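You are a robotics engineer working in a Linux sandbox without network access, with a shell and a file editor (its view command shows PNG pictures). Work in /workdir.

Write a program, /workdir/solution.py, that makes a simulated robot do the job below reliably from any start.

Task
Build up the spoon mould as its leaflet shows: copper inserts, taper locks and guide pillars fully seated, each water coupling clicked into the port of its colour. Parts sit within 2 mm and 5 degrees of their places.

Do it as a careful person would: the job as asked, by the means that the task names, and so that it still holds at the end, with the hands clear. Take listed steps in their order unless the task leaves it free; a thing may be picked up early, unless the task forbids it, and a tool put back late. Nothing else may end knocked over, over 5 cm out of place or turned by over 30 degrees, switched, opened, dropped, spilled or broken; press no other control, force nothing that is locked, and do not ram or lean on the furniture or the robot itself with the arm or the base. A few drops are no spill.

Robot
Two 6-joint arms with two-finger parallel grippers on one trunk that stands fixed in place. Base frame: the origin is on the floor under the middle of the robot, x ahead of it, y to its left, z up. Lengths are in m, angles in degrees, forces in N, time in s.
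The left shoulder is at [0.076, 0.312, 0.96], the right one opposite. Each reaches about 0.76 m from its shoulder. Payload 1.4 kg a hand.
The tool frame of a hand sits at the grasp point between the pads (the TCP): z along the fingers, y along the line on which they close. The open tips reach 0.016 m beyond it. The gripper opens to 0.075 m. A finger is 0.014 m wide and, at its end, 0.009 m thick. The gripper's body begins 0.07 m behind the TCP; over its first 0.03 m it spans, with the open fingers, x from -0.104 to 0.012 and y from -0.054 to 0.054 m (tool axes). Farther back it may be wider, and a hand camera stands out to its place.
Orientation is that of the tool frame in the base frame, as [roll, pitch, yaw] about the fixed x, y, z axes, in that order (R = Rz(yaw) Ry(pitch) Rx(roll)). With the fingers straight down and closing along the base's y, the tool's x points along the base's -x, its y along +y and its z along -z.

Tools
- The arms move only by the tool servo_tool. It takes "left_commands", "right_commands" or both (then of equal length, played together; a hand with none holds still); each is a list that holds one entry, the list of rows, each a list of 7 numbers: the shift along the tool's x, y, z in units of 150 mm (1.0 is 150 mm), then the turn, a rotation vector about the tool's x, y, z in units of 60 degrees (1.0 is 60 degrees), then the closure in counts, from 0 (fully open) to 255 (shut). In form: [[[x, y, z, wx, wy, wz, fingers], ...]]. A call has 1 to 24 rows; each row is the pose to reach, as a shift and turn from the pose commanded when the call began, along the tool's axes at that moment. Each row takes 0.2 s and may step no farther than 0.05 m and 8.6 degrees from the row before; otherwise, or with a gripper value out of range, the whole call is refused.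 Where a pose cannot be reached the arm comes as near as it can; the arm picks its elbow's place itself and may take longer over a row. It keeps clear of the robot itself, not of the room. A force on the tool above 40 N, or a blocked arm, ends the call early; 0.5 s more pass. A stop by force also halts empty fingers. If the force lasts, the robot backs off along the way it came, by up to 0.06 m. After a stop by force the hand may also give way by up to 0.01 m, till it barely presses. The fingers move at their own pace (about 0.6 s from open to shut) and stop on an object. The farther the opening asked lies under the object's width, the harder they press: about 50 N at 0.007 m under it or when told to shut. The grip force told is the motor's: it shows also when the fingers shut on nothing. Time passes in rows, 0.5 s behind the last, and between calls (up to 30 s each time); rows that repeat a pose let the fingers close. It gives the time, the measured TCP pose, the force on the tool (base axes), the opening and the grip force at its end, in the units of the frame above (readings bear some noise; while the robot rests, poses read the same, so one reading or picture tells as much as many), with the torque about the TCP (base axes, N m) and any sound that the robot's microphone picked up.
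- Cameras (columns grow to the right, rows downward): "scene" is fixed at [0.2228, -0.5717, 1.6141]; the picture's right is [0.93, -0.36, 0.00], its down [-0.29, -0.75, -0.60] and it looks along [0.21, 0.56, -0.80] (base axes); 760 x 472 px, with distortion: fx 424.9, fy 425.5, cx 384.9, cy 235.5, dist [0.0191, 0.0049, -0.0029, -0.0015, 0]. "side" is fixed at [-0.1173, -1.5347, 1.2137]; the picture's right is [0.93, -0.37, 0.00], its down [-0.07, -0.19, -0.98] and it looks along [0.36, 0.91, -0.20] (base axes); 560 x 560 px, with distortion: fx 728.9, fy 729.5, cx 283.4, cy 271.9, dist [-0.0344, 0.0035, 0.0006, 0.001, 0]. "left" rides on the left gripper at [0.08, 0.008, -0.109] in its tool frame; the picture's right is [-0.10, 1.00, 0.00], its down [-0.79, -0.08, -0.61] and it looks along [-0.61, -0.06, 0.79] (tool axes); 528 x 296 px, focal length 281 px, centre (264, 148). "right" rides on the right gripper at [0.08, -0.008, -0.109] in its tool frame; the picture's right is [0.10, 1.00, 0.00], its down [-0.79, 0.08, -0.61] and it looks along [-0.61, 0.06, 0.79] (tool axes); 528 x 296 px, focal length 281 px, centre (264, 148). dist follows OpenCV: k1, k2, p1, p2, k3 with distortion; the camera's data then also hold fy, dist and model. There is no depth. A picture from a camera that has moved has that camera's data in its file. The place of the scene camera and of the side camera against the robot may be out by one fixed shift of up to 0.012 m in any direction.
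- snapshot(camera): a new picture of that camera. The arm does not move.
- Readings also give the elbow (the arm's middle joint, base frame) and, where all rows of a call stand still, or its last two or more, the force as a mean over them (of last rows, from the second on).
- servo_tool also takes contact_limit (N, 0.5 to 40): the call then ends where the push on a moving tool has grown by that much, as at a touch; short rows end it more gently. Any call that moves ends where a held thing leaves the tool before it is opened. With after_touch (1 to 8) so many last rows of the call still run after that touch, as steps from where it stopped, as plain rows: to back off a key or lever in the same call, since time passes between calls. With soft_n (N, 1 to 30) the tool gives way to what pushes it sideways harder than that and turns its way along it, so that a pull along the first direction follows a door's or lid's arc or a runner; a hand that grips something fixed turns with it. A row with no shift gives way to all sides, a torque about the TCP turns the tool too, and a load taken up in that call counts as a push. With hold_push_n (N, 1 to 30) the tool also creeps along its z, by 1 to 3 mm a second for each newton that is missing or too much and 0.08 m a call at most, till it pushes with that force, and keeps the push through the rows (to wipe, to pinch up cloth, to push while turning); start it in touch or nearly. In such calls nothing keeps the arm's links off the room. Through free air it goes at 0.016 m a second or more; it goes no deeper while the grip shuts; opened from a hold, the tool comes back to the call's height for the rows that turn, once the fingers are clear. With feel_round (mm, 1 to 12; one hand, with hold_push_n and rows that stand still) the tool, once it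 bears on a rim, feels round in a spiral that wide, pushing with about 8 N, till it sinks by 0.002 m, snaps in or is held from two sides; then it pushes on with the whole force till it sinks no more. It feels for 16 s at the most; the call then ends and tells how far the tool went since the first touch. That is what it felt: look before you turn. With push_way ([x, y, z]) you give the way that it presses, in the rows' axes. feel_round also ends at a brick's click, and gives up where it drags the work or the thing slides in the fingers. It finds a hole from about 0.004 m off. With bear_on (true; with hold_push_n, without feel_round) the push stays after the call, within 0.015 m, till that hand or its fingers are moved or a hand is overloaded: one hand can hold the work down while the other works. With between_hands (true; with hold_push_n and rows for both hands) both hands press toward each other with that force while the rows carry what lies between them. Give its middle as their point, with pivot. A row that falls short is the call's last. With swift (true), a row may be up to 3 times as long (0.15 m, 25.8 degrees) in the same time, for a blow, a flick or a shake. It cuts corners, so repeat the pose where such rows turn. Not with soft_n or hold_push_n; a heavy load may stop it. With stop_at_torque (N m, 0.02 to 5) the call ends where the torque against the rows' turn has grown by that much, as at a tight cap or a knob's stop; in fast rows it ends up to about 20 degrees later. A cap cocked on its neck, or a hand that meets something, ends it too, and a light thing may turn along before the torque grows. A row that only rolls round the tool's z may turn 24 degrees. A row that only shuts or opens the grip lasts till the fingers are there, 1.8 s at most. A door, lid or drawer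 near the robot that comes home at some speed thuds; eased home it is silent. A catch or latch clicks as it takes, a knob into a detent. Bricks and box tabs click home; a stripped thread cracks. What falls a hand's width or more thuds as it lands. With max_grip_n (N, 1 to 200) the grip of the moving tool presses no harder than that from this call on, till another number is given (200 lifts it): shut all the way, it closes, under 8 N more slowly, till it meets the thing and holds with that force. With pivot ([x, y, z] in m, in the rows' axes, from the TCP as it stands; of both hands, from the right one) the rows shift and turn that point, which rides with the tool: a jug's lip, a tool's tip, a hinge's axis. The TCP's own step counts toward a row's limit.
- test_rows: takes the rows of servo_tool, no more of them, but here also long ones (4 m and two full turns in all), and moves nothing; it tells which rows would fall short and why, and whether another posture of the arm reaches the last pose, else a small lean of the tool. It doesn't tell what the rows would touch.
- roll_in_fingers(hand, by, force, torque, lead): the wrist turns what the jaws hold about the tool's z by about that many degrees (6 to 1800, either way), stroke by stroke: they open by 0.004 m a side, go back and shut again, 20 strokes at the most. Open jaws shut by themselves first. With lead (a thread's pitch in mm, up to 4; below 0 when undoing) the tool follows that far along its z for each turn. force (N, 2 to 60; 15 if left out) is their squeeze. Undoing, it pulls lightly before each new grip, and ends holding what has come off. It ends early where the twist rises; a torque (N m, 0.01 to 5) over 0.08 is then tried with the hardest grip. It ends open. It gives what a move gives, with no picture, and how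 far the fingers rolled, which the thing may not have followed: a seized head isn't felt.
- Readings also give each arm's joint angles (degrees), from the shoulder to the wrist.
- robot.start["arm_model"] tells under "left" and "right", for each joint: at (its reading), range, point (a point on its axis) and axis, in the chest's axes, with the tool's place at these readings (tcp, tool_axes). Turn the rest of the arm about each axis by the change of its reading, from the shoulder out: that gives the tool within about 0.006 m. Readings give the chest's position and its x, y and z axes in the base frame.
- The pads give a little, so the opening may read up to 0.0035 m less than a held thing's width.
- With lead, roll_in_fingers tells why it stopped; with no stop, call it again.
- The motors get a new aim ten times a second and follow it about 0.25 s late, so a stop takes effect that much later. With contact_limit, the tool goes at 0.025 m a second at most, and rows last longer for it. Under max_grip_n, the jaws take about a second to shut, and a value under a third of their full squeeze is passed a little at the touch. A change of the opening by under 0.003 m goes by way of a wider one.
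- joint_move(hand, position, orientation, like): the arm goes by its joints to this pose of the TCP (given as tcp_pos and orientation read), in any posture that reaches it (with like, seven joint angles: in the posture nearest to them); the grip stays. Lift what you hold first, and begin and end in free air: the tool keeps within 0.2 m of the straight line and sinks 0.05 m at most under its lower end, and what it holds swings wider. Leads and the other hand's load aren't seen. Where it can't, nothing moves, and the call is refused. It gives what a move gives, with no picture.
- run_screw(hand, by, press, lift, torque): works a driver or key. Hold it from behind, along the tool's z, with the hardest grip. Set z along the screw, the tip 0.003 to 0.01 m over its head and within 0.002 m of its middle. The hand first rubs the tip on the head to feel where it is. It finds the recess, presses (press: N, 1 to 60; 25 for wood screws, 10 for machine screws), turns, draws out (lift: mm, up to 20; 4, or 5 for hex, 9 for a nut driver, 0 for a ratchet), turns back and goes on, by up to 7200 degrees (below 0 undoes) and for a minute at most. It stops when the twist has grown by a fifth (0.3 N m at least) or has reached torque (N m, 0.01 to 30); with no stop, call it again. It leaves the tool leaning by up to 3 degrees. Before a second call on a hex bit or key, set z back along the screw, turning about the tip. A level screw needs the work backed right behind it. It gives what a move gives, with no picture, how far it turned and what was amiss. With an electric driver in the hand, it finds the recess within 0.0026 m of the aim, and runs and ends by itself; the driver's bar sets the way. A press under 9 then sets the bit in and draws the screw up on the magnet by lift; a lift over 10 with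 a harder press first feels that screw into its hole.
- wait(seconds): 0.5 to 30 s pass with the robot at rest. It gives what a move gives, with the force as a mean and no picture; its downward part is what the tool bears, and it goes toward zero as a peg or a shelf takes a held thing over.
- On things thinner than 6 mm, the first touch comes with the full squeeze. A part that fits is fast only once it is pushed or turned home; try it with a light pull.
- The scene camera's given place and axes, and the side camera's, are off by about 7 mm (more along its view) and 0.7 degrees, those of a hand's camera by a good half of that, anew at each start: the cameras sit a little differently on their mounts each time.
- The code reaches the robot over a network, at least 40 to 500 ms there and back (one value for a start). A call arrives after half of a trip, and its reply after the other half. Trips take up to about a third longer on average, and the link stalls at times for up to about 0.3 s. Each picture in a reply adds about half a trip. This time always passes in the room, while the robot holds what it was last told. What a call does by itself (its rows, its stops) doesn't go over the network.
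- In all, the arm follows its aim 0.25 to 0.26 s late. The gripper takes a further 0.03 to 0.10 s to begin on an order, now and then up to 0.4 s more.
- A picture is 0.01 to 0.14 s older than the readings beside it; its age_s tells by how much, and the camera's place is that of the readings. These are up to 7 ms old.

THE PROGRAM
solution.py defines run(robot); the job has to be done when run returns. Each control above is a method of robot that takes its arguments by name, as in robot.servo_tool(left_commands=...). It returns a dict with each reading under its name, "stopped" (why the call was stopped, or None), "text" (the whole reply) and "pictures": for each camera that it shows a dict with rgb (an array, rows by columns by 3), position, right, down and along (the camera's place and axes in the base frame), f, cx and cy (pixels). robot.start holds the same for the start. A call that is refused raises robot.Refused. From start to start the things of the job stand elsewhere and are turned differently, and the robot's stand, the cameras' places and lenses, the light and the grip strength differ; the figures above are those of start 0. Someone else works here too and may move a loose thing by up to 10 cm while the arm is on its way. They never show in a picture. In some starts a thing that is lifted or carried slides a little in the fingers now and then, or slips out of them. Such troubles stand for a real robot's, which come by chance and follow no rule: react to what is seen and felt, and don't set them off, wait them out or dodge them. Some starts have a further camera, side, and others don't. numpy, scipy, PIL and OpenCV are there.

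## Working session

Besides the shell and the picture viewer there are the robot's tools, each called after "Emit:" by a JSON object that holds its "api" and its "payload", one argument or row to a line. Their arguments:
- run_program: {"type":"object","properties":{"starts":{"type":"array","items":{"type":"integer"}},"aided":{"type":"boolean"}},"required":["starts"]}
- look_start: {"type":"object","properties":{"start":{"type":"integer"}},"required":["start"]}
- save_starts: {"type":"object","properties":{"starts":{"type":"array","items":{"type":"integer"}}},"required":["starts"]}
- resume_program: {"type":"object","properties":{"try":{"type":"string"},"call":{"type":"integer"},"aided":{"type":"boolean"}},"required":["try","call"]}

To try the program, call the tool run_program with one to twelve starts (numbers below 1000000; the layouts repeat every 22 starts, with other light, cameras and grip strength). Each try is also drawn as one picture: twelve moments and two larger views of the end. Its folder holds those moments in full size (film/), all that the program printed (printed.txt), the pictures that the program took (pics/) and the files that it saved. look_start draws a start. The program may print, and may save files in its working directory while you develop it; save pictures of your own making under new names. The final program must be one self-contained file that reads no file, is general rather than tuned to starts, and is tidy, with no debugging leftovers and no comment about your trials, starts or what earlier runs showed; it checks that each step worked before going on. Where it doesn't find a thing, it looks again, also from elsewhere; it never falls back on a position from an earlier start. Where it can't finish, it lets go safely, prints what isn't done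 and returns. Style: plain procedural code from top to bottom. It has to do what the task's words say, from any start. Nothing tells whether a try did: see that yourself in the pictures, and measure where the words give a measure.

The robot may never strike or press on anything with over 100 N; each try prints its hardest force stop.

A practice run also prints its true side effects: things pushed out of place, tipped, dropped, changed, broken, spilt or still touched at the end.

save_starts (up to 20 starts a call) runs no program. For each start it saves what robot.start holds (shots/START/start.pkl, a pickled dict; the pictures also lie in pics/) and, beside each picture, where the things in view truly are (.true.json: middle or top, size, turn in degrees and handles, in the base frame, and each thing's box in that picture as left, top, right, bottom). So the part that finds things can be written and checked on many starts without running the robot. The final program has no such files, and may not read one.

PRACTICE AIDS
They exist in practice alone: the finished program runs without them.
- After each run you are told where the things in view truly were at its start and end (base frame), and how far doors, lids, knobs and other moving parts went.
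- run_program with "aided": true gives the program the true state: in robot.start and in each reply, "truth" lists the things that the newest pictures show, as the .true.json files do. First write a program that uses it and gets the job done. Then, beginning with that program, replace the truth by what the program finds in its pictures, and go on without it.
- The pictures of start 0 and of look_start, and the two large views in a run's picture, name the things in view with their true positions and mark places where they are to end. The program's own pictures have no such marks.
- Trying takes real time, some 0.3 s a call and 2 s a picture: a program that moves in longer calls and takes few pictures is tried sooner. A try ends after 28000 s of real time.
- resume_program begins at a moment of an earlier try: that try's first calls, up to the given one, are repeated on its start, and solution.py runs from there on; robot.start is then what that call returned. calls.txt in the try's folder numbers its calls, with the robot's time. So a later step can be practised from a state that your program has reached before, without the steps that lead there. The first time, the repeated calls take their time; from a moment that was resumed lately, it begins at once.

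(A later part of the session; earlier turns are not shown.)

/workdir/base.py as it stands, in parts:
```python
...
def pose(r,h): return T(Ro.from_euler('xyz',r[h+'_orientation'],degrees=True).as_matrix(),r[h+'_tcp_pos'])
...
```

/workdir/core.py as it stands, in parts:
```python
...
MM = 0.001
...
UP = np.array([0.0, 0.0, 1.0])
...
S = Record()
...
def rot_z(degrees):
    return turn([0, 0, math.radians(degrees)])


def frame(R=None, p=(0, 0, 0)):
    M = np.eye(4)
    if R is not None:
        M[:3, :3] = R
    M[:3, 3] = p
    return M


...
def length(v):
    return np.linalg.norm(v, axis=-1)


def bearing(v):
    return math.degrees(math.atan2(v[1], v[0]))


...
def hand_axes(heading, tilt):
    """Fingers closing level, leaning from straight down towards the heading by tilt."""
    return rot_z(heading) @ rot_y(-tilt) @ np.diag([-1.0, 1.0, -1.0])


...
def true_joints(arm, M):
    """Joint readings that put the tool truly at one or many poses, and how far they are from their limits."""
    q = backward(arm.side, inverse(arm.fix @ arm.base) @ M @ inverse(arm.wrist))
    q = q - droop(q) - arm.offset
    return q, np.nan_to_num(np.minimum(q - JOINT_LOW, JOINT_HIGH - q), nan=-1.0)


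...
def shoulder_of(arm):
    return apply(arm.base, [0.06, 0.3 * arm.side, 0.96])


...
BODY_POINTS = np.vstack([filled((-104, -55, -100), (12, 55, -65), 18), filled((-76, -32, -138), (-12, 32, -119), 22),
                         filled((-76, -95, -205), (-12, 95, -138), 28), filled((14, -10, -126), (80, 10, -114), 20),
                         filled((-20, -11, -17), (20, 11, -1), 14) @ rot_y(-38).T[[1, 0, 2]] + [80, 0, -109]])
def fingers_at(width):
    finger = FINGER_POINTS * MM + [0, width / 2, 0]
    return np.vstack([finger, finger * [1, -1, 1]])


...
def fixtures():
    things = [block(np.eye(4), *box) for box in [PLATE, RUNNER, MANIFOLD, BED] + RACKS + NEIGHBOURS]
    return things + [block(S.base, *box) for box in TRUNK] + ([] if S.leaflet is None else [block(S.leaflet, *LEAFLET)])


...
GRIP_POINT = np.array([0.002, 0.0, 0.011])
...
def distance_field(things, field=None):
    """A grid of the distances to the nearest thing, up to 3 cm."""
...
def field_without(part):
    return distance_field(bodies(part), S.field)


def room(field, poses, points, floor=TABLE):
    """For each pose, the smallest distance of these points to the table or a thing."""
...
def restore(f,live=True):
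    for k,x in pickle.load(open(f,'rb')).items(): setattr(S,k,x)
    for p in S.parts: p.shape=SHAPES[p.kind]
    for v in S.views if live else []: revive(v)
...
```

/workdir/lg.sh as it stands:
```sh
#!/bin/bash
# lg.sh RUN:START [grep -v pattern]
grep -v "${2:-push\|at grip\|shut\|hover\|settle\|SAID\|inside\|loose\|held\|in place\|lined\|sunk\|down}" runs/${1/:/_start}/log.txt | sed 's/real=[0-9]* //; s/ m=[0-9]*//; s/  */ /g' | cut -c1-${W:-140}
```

```bash
cd /workdir && cat > t62.py <<'E'
from ld import *
for f,n in (('runs/026_start147/S1.pkl',15),('runs/026_start150/S1.pkl',18)):
    core.restore(f,False);S.field=distance_field(fixtures());S.failures=[]
    part=max((p for p in S.parts if p.kind=='lock'),key=lambda p:p.pose[0,3]);print(n,part.pose[:3,3]*1000,S.leaflet[:3,3]*1000,[shoulder_of(a)*1000 for a in S.arms])
    field=field_without(part)
    for a in S.arms: a.fix=np.eye(4)
    arm=min(S.arms,key=lambda a:length(shoulder_of(a)-part.pose[:3,3]));h0=bearing(part.pose[:3,3]-shoulder_of(arm))
    for height in (31,34):
      for off in (0,4):
        for roll in (0,10,-10,20,-20):
          P=[(h,t) for h in np.arange(-30,31,2.5) for t in np.arange(50,72,1.)]
          H=np.array([frame(hand_axes(h0+h,t)@rot_z(roll),part.pose[:3,3]+UP*height*MM-rot_z(h0+h)[:,0]*off*MM)@frame(p=-GRIP_POINT) for h,t in P])
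          q=true_joints(arm,H)[0];b=room(field,H,BODY_POINTS*MM)*1000;fi=room(field,H,fingers_at(.033))*1000
          o=[]
          for lim in (0,4):
            e=np.where((b>lim)&(fi>1),np.nan_to_num(q[:,2]),0);i=e.argmax();o.append(f'b>{lim}: q2 {e[i]:.0f} h {P[i][0]:.0f} t {P[i][1]:.0f}')
          print(height,off,roll,*o)
E
python t62.py
```

```text
15 [151.15 272.76 -39.96] [156.   0. -40.] [array([-582.52,   63.21,  178.34]), array([-184.28, -383.3 ,  180.34])]
31 0 0 b>0: q2 0 h -30 t 50 b>4: q2 0 h -30 t 50
31 0 10 b>0: q2 0 h -30 t 50 b>4: q2 0 h -30 t 50
31 0 -10 b>0: q2 0 h -30 t 50 b>4: q2 0 h -30 t 50
31 0 20 b>0: q2 0 h -30 t 50 b>4: q2 0 h -30 t 50
31 0 -20 b>0: q2 20 h 5 t 63 b>4: q2 0 h -30 t 50
31 4 0 b>0: q2 0 h -30 t 50 b>4: q2 0 h -30 t 50
31 4 10 b>0: q2 0 h -30 t 50 b>4: q2 0 h -30 t 50
31 4 -10 b>0: q2 24 h 10 t 63 b>4: q2 0 h -30 t 50
31 4 20 b>0: q2 0 h -30 t 50 b>4: q2 0 h -30 t 50
31 4 -20 b>0: q2 29 h 5 t 63 b>4: q2 17 h 5 t 61
34 0 0 b>0: q2 0 h -30 t 50 b>4: q2 0 h -30 t 50
34 0 10 b>0: q2 0 h -30 t 50 b>4: q2 0 h -30 t 50
34 0 -10 b>0: q2 22 h 8 t 64 b>4: q2 0 h -30 t 50
34 0 20 b>0: q2 0 h -30 t 50 b>4: q2 0 h -30 t 50
34 0 -20 b>0: q2 26 h 5 t 64 b>4: q2 21 h 5 t 63
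34 4 0 b>0: q2 0 h -30 t 50 b>4: q2 0 h -30 t 50
34 4 10 b>0: q2 0 h -30 t 50 b>4: q2 0 h -30 t 50
34 4 -10 b>0: q2 30 h 8 t 64 b>4: q2 0 h -30 t 50
34 4 20 b>0: q2 0 h -30 t 50 b>4: q2 0 h -30 t 50
34 4 -20 b>0: q2 33 h 5 t 64 b>4: q2 29 h 5 t 63
18 [216.59 252.02 -40.85] [148.   0. -40.] [array([-494.98,  251.97,  177.4 ]), array([-520.43, -348.68,  180.82])]
31 0 0 b>0: q2 47 h -10 t 63 b>4: q2 42 h -12 t 61
31 0 10 b>0: q2 46 h -12 t 62 b>4: q2 44 h -12 t 61
31 0 -10 b>0: q2 38 h -18 t 62 b>4: q2 35 h -18 t 61
31 0 20 b>0: q2 48 h -18 t 63 b>4: q2 44 h -18 t 61
31 0 -20 b>0: q2 32 h -8 t 57 b>4: q2 25 h 5 t 54
31 4 0 b>0: q2 50 h -10 t 63 b>4: q2 45 h -12 t 61
31 4 10 b>0: q2 50 h -10 t 62 b>4: q2 48 h -10 t 61
31 4 -10 b>0: q2 44 h -15 t 62 b>4: q2 39 h -18 t 61
31 4 20 b>0: q2 51 h -15 t 63 b>4: q2 48 h -15 t 61
31 4 -20 b>0: q2 36 h -8 t 57 b>4: q2 31 h 5 t 54
34 0 0 b>0: q2 49 h -10 t 64 b>4: q2 46 h -12 t 63
34 0 10 b>0: q2 49 h -10 t 63 b>4: q2 46 h -12 t 62
34 0 -10 b>0: q2 40 h -18 t 63 b>4: q2 38 h -18 t 62
34 0 20 b>0: q2 50 h -15 t 64 b>4: q2 46 h -18 t 62
34 0 -20 b>0: q2 35 h -8 t 58 b>4: q2 30 h 5 t 55
34 4 0 b>0: q2 52 h -10 t 64 b>4: q2 49 h -12 t 63
34 4 10 b>0: q2 52 h -8 t 63 b>4: q2 50 h -10 t 62
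34 4 -10 b>0: q2 46 h -15 t 63 b>4: q2 41 h -18 t 62
34 4 20 b>0: q2 53 h -15 t 64 b>4: q2 50 h -15 t 62
34 4 -20 b>0: q2 39 h -8 t 58 b>4: q2 35 h 5 t 55
```

```bash
cd /workdir && W=200 ./lg.sh 026:148 "push\|at grip\|shut\|hover\|inside\|loose\|held\|in place\|gap\|lined\|sunk\|settle" | awk '/SAID/{n++; if(n>8) next} {print}' | head -70
```

```text
leaflet (array([ 0. , 0.1, -0.1]), 188) mould [0.5 0.1 0.8] [8, 7] [t=70 cpu=26 v=15]
 stock insert fallen=False merit 0.87 views 4 colour 0.79 at [-155.3 -214.3 -27.7] lean 0 looked=False [0.87, 0.7]
 stock insert fallen=False merit 0.82 views 3 colour 0.84 at [-141.9 141.6 -27.8] lean 0 looked=False [0.82, 0.6]
 stock insert fallen=False merit 0.82 views 4 colour 0.80 at [-150.1 -309.6 -27.9] lean 0 looked=False [0.82, 0.63]
 stock insert fallen=False merit 0.75 views 1 colour 0.67 at [-192.2 268. -28. ] lean 0 looked=False [0.75, 0.57]
 stock lock fallen=False merit 0.93 views 6 colour 0.74 at [-93.4 240.1 -22.3] lean 0 looked=False [0.93]
 stock lock fallen=False merit 0.92 views 6 colour 0.87 at [-177.8 -79.6 -22.1] lean 0 looked=False [0.92]
 stock blue fallen=False merit 0.70 views 6 colour 0.67 at [-18. 178.6 -17.6] lean 0 looked=False [0.7]
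 stock thick fallen=False merit 0.85 views 8 colour 0.81 at [ 49.7 -156.7 -1.8] lean 0 looked=False [0.85, 0.58]
 stock pillar fallen=False merit 0.76 views 6 colour 0.86 at [ 42.3 -287.5 -2. ] lean 0 looked=False [0.76, 0.4]
 stock pillar fallen=False merit 0.71 views 3 colour 0.70 at [ -39.6 -328.5 -1.8] lean 0 looked=False [0.71, 0.44]
 stock pillar fallen=False merit 0.61 views 2 colour 0.80 at [ 138.3 -334.9 -2.5] lean 0 looked=False [0.61, 0.49]
 stock insert fallen=False merit 0.74 views 3 colour 0.86 at [-191.3 267.5 -28.2] lean 0 looked=True [0.74, 0.54]
 stock pillar fallen=False merit 0.69 views 2 colour 0.80 at [ 138.2 -334.9 -2.5] lean 0 looked=False [0.69, 0.53]
 stock red fallen=True merit 0.41 views 1 colour 0.67 at [127.2 95.1 -25.3] lean 120 looked=False [0.41, 0.24]
 stock red fallen=True merit 0.47 views 3 colour 0.50 at [122.2 81.1 -26.8] lean 116 looked=False [0.47, 0.34]
 stock red fallen=False merit 0.55 views 1 colour 0.50 at [104. 85.8 -17.1] lean 0 looked=True [0.55]
 stock red fallen=True merit 0.59 views 1 colour 0.67 at [109.3 80. -26. ] lean 74 looked=True [0.59, 0.58]
 ends v93 share 0.46 d 0.22 el -7 [[-0.05000000074505806], []] 0.0
 ends v94 share 0.33 d 0.23 el -2 [[-0.5299999713897705, -0.4099999964237213], []] 0.0
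 ends v95 share 0.36 d 0.22 el -2 [[-0.33000001311302185, -0.5199999809265137], []] 0.0
MOVE insert [-191.3 267.5] -> [31. 47.] left 0.0 (0, (0, -20.0, 24.3), 0, 0.0, 0.0) [t=446 cpu=148 v=96]
MOVE insert [-141.9 141.6] -> [ 31. -47.] left 0.5 (0, (0, 40.0, 24.3), 0, 0.0, 0.5) [t=493 cpu=152 v=101]
 stock insert fallen=False merit 0.83 views 2 colour 0.62 at [-133.4 143.2 -27.8] lean 0 looked=False [0.83, 0.6]
MOVE insert [-133.4 143.2] -> [ 31. -47.] left 1.5 (0, (0, 40.0, 24.3), 0, 0.0, 0.5) [t=519 cpu=156 v=104]
MOVE insert [-155.3 -214.3] -> [-31. 47.] left 0.0 (0, (180, 20.0, 24.3), 0, 0.0, 0.0) [t=557 cpu=159 v=108]
MOVE insert [-150.1 -309.6] -> [-163. 70.] left 4.0 (1, (180, 37.5, 13), 0, 0.0, 4.0) [t=610 cpu=166 v=113]
 down [ 1.6 -0.9 0.2] 0.3541226891591057 0.0
 down [ 1.6 -0.9 0.2]
MOVE insert [-160.6 70.2] -> [-31. -47.] left 0.0 (0, (0, 20.0, 24.3), 0, 0.0, 0.0) [t=651 cpu=170 v=117]
MOVE lock [-93.4 240.1] -> [72. -0.] left 1.0 (0, (0, 25.0, 18.5), 0, 0.0, 1.0) [t=709 cpu=178 v=123]
MOVE lock [-177.8 -79.6] -> [-72. -0.] left 0.6 (0, (0, 20.0, 18.5), 0, 0.0, 0.6) [t=747 cpu=181 v=127]
MOVE red [94. 96.] -> [-206.3 193.7] left 18.5 (1, (0, 110.0, 43.5), 0, 7.0, 11.5) [t=782 cpu=210 v=132]
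 stock red fallen=True merit 0.43 views 2 colour 0.60 at [121.6 81.4 -22.8] lean 111 looked=False [0.43, 0.32]
 stock red fallen=True merit 0.48 views 4 colour 0.67 at [124.8 80.3 -28.4] lean 58 looked=False [0.48, 0.38]
 stock red fallen=True merit 0.41 views 6 colour 0.92 at [121. 80.1 -24.6] lean 56 looked=True [0.41, 0.37]
 stock red fallen=True merit 0.45 views 8 colour 0.71 at [120.7 80.1 -24.8] lean 55 looked=True [0.45, 0.42]
 stock red fallen=True merit 0.46 views 5 colour 0.50 at [106.9 83.8 -20.3] lean 53 looked=True [0.46, 0.45]
 stock red fallen=True merit 0.40 views 8 colour 0.56 at [123. 78.4 -27.7] lean 66 looked=True [0.4, 0.4]
 stock red fallen=True merit 0.50 views 2 colour 0.50 at [110.8 78.5 -27.2] lean 67 looked=False [0.5, 0.28]
 stock red fallen=True merit 0.41 views 6 colour 0.62 at [121.3 81.6 -24.5] lean 56 looked=True [0.41, 0.35]
 stock red fallen=True merit 0.43 views 8 colour 0.53 at [121.9 80.9 -25.9] lean 55 looked=True [0.43, 0.4]
 stock red fallen=True merit 0.40 views 8 colour 0.52 at [123.1 80.4 -26.1] lean 56 looked=True [0.4, 0.4]
MOVE blue [-17.9 178.6] -> [-24. 147.8] left 2.9 (0, (0, 5.0, 23.5), 0, 1.1, 1.8) [t=1054 cpu=340 v=173]
 SAID 1087.4 heard: snap
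 stock red fallen=True merit 0.53 views 1 colour 0.50 at [109.5 79.1 -25.1] lean 121 looked=False [0.53, 0.26]
 stock red fallen=True merit 0.50 views 4 colour 0.56 at [111.3 77.6 -24.9] lean 135 looked=True [0.5, 0.45]
 stock red fallen=True merit 0.41 views 8 colour 0.53 at [122.9 80.6 -26.8] lean 56 looked=True [0.41, 0.38]
 stock red fallen=True merit 0.42 views 8 colour 0.41 at [118.7 85.4 -20. ] lean 124 looked=True [0.42, 0.39]
MOVE pillar [ -39.6 -328.5] -> [ 66. 102.] left 0.9 (0, (0, 55.0, 45), 0, 0.0, 0.9) [t=1236 cpu=424 v=197]
 stock red fallen=True merit 0.51 views 2 colour 0.60 at [105.2 84.4 -17.3] lean 62 looked=False [0.51, 0.34]
 stock red fallen=False merit 0.63 views 4 colour 0.43 at [103.7 86. -17. ] lean 0 looked=True [0.63]
MOVE pillar [ 42.3 -287.5] -> [ 66. -102.] right 0.5 (0, (0, 40.0, 45), 0, 0.0, 0.5) [t=1305 cpu=433 v=205]
 SAID 1351.0 right hand out of reach, approached as far as the arm can: row 1 (row 1: the arm is stretched; short by 0.012 m and 1.0 degrees)
 SAID 1354.1 right hand out of reach, approached as far as the arm can: row 4 (row 4: the arm is stretched; short by 0.027 m and 3.0 degrees)
 SAID 1399.2 right hand out of reach, approached as far as the arm can: row 1 (row 1: the arm can't take that pose from this posture; short by 0.008 m and 2.0 degrees)
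 SAID 1400.7 right hand out of reach, approached as far as the arm can: row 2 (row 2: joint 6 at its end (1 is at the shoulder); short by 0.03 m and 8.0 degrees)
 SAID 1401.5 right hand out of reach, approached as far as the arm can: row 1 (row 1: joint 6 at its end (1 is at the shoulder); short by 0.006 m and 5.0 degrees)
 SAID 1403.0 right hand out of reach, approached as far as the arm can: row 1 (row 1: joint 6 at its end (1 is at the shoulder); short by 0.01 m and 6.0 degrees)
 SAID 1403.8 right hand out of reach, approached as far as the arm can: row 1 (row 1: joint 6 at its end (1 is at the shoulder); short by 0.007 m and 4.0 degrees)
Trying again: a pose is out of the right arm's reach
 stock thick fallen=True merit 0.81 views 1 colour 0.73 at [ -5.3 -169.4 -28.1] lean 93 looked=False [0.81, 0.69, 0.56, 0.46]
 stock pillar fallen=True merit 0.61 views 1 colour 0.73 at [-11.6 -10.8 16.1] lean 84 looked=False [0.61, 0.58, 0.55, 0.4]
 stock thick fallen=True merit 0.51 views 2 colour 0.80 at [ -0.5 -49.5 0.2] lean 92 looked=False [0.51, 0.47, 0.46, 0.42]
 stock thick fallen=True merit 0.49 views 2 colour 0.77 at [57.9 47. 19. ] lean 86 looked=False [0.49, 0.4, 0.36, 0.31]
 stock pillar fallen=True merit 0.47 views 1 colour 0.57 at [ 25. -207.2 -28.5] lean 97 looked=False [0.47, 0.29, 0.0, 0.0]
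 stock pillar fallen=True merit 0.43 views 2 colour 0.55 at [ 42.3 -121.4 -5.8] lean 99 looked=False [0.43, 0.38, 0.0, 0.0]
 stock thick fallen=True merit 0.40 views 2 colour 0.73 at [155. 8.2 -28.2] lean 89 looked=False [0.4, 0.39, 0.0, 0.0]
 stock thick fallen=True merit 0.81 views 3 colour 0.86 at [ -6.1 -170.5 -26.8] lean 94 looked=True [0.81, 0.66, 0.62, 0.59]
 stock pillar fallen=True merit 0.59 views 2 colour 0.73 at [ 9.5 -1.2 10.2] lean 82 looked=False [0.59, 0.55, 0.51, 0.0]
```

```bash
cd /workdir && W=170 ./lg.sh 026:143 "push\|at grip\|shut\|hover\|inside\|lined\|sunk\|settle\|held\|loose\|in place" | head -120
```

```text
leaflet (array([-2. , 0.1, 0. ]), 154) mould [0.5 0. 0.8] [8, 7] [t=80 cpu=24 v=15]
 stock insert fallen=False merit 0.88 views 4 colour 0.85 at [-187.9 156.4 -28.5] lean 0 looked=False [0.88, 0.71]
 stock insert fallen=False merit 0.88 views 5 colour 0.79 at [-161.2 9.1 -28.1] lean 0 looked=False [0.88, 0.67]
 stock insert fallen=False merit 0.87 views 5 colour 0.85 at [-179.8 -98.3 -28. ] lean 0 looked=False [0.87, 0.63]
 stock insert fallen=False merit 0.82 views 2 colour 0.77 at [-148.1 -298.5 -28.1] lean 0 looked=False [0.82, 0.68]
 stock lock fallen=False merit 0.92 views 4 colour 0.67 at [-71.3 277.7 -22.2] lean 0 looked=False [0.92]
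 stock lock fallen=False merit 0.92 views 7 colour 0.81 at [159. 267.5 -22.7] lean 0 looked=False [0.92]
 stock red fallen=False merit 0.76 views 3 colour 0.86 at [-119. 236.9 -16.7] lean 0 looked=False [0.76]
 stock thick fallen=False merit 0.89 views 8 colour 0.88 at [ -11. -156.7 -2.2] lean 0 looked=False [0.89, 0.55]
 stock pillar fallen=False merit 0.84 views 5 colour 0.79 at [-124.4 -115.8 -1.9] lean 0 looked=False [0.84, 0.46]
 stock pillar fallen=False merit 0.78 views 8 colour 0.84 at [ 79. -191.4 -2.2] lean 0 looked=False [0.78, 0.48]
 stock pillar fallen=False merit 0.77 views 7 colour 0.78 at [ 167.7 -243.7 -2. ] lean 0 looked=False [0.77, 0.49]
 stock blue fallen=True merit 0.74 views 4 colour 0.73 at [ 32. 184.9 -31.7] lean 92 looked=False [0.74, 0.73]
 stock blue fallen=True merit 0.73 views 7 colour 0.80 at [ 31.8 184.8 -31.7] lean 91 looked=True [0.73, 0.71]
 ends v17 share 0.68 d 0.22 el -0 [[0.5600000023841858, 0.23000000417232513], [-0.800000011920929, -0.4099999964237213]] 0.99
MOVE insert [-161.2 9.1] -> [31. 47.] left 0.8 (0, (180, 50.0, 24.3), 0, 0.0, 0.8) [t=142 cpu=78 v=18]
MOVE insert [-148.1 -298.5] -> [ 31. -47.] right 1.1 (0, (0, -20.0, 24.3), 0, 0.0, 1.1) [t=221 cpu=85 v=23]
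MOVE insert [-187.9 156.4] -> [-31. 47.] left 0.0 (0, (180, 20.0, 24.3), 0, 0.0, 0.0) [t=291 cpu=91 v=28]
 gap? blue [ 10.4 176.4] [4 4] 0.94 48
MOVE insert [-179.8 -98.3] -> [-31. -47.] right 0.4 (0, (180, 10.0, 24.3), 0, 0.1, 0.4) [t=338 cpu=94 v=33]
MOVE lock [-71.3 277.7] -> [72. 0.] left 1.3 (0, (0, 40.0, 18.5), 0, 0.0, 1.3) [t=389 cpu=98 v=38]
MOVE lock [159. 267.5] -> [-72. 0.] left 1.4 (0, (0, 40.0, 18.5), 0, 0.1, 1.3) [t=446 cpu=102 v=42]
MOVE red [-119. 236.9] -> [ 24. 147.8] left 1.9 (0, (0, 20.0, 23.5), 0, 0.0, 1.9) [t=490 cpu=105 v=46]
 SAID 526.1 heard: snap
MOVE blue [ 10.4 176.4] -> [-209.9 163.5] left 26.6 (1, (0, 110.0, 41.5), 0, 15.1, 11.5) [t=536 cpu=130 v=50]
Trying again: the fingers did not get to the part
MOVE blue [ 9.9 176.7] -> [-212.2 239. ] left 27.6 (1, 'ends', -24, 15.1, 11.5) [t=580 cpu=152 v=51]
Trying again: the fingers did not close on the part
MOVE blue [ 9.1 175.8] -> [-151.5 229.9] left 26.5 (1, 'ends', -12, 13.0, 11.5) [t=627 cpu=172 v=52]
 stock blue fallen=True merit 0.58 views 2 colour 0.80 at [ 21. 199.3 -18.5] lean 56 looked=False [0.58, 0.55]
 stock blue fallen=True merit 0.54 views 2 colour 0.80 at [-67.8 123.7 -10. ] lean 66 looked=False [0.54, 0.52]
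 stock blue fallen=True merit 0.50 views 2 colour 0.40 at [ 37.3 194.5 -32.9] lean 87 looked=False [0.5, 0.22]
 stock blue fallen=True merit 0.41 views 2 colour 0.60 at [-81.3 135.8 -20.7] lean 86 looked=False [0.41, 0.16]
 stock blue fallen=False merit 0.44 views 4 colour 0.56 at [ 27.4 196.1 -17.4] lean 0 looked=True [0.44]
 stock blue fallen=True merit 0.51 views 4 colour 0.89 at [ 25.9 199.2 -21.6] lean 60 looked=True [0.51, 0.5]
 stock blue fallen=True merit 0.50 views 3 colour 0.86 at [-67.7 123.2 -11.2] lean 66 looked=False [0.5, 0.49]
 stock blue fallen=True merit 0.67 views 6 colour 0.46 at [ 32.8 192.9 -29.1] lean 91 looked=True [0.67, 0.67]
 ends v59 share 0.74 d 0.23 el 3 [[0.41999998688697815], [-0.4699999988079071, -0.6399999856948853]] 0.92
MOVE blue [ 20. 173.8] -> [-201.5 120.1] left 21.7 (1, (0, -70.0, 23.5), 12, 8.2, 11.5) [t=722 cpu=231 v=60]
Trying again: the fingers did not get to the part
MOVE blue [ 20.8 173.2] -> [-206.3 193.7] left 25.8 (1, (0, 120.0, 23.5), 12, 11.2, 11.5) [t=766 cpu=257 v=61]
 stock blue fallen=False merit 0.44 views 2 colour 0.60 at [ 36.7 200. -17.1] lean 0 looked=False [0.44]
 stock blue fallen=True merit 0.76 views 2 colour 0.80 at [ 42. 188.9 -32.8] lean 91 looked=False [0.76, 0.76]
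 stock blue fallen=True merit 0.74 views 4 colour 0.89 at [ 38.5 189.6 -29.2] lean 92 looked=True [0.74, 0.7]
 ends v68 share 0.89 d 0.22 el -4 [[-0.2199999988079071, -0.36000001430511475], [0.2800000011920929, 0.2800000011920929]] -0.77
 ends v69 share 0.87 d 0.22 el -7 [[-0.1599999964237213, -0.49000000953674316], [0.20999999344348907, 0.6000000238418579]] -1.78
MOVE blue [ 58.3 201.2] -> [-151.5 229.9] left 31.3 (1, 'ends', -24, 15.8, 11.5) [t=865 cpu=294 v=70]
Trying again: the fingers did not close on the part
MOVE blue [ 58.4 201.2] -> [-151.5 229.9] left 35.3 (1, 'ends', -24, 18.8, 11.5) [t=902 cpu=312 v=71]
 stock blue fallen=True merit 0.63 views 2 colour 0.80 at [ 33.4 192.4 -25. ] lean 113 looked=False [0.63, 0.62]
 stock blue fallen=True merit 0.46 views 1 colour 0.67 at [-69.1 129.3 -11.2] lean 116 looked=False [0.46, 0.44]
 stock blue fallen=True merit 0.75 views 4 colour 0.89 at [ 36.4 193.5 -28.7] lean 95 looked=True [0.75, 0.7]
 ends v76 share 0.81 d 0.22 el -4 [[0.14000000059604645], [-0.029999999329447746, 0.1599999964237213]] 0.31
 ends v77 share 0.80 d 0.22 el 3 [[-0.05000000074505806], [0.05000000074505806, -0.36000001430511475]] 0.61
 ends v78 share 0.75 d 0.20 el -3 [[0.1599999964237213, -0.20000000298023224], [0.15000000596046448, 0.6800000071525574]] -0.15
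MOVE blue [ 50.9 211.3] -> [-212.2 239. ] left 29.0 (1, (0, 110.0, 23.5), 12, 12.5, 11.5) [t=967 cpu=353 v=79]
 down [ 1.5 -1. 0.2] 90.03456991769214 90.0
 down [ 1.5 -1. 0.2]
MOVE blue [-208.2 233.5] -> [-24. 147.8] left 9.3 (0, (0, 62.5, 29), 0, 3.0, 1.3) [t=1035 cpu=358 v=82]
 SAID 1086.6 heard: snap
MOVE pillar [-124.4 -115.8] -> [ 66. 102.] left 0.3 (0, (0, 30.0, 45), 0, 0.0, 0.2) [t=1098 cpu=365 v=86]
MOVE pillar [ 79. -191.4] -> [ 66. -102.] right 0.1 (0, (0, 25.0, 45), 0, 0.0, 0.1) [t=1148 cpu=370 v=91]
MOVE pillar [ 167.7 -243.7] -> [-66. 102.] right 0.5 (0, (0, 40.0, 45), 0, 0.0, 0.5) [t=1209 cpu=374 v=96]
MOVE pillar [ 169.9 -238.7] -> [-66. 102.] right 0.6 (0, (0, 45.0, 45), 0, 0.0, 0.6) [t=1214 cpu=377 v=97]
 stock pillar fallen=False merit 0.82 views 2 colour 0.67 at [ 168.3 -244.9 -2. ] lean 0 looked=False [0.82, 0.44]
MOVE pillar [ 168.3 -244.9] -> [-66. 102.] right 1.6 (0, (0, 40.0, 45), 0, 0.1, 0.5) [t=1246 cpu=382 v=100]
MOVE thick [ -11. -156.7] -> [ -66. -102.] right 0.0 (0, (0, 20.0, 45), 0, 0.0, 0.0) [t=1295 cpu=387 v=104]
The mould is built up.
END [t=1377 cpu=398 v=113]
```

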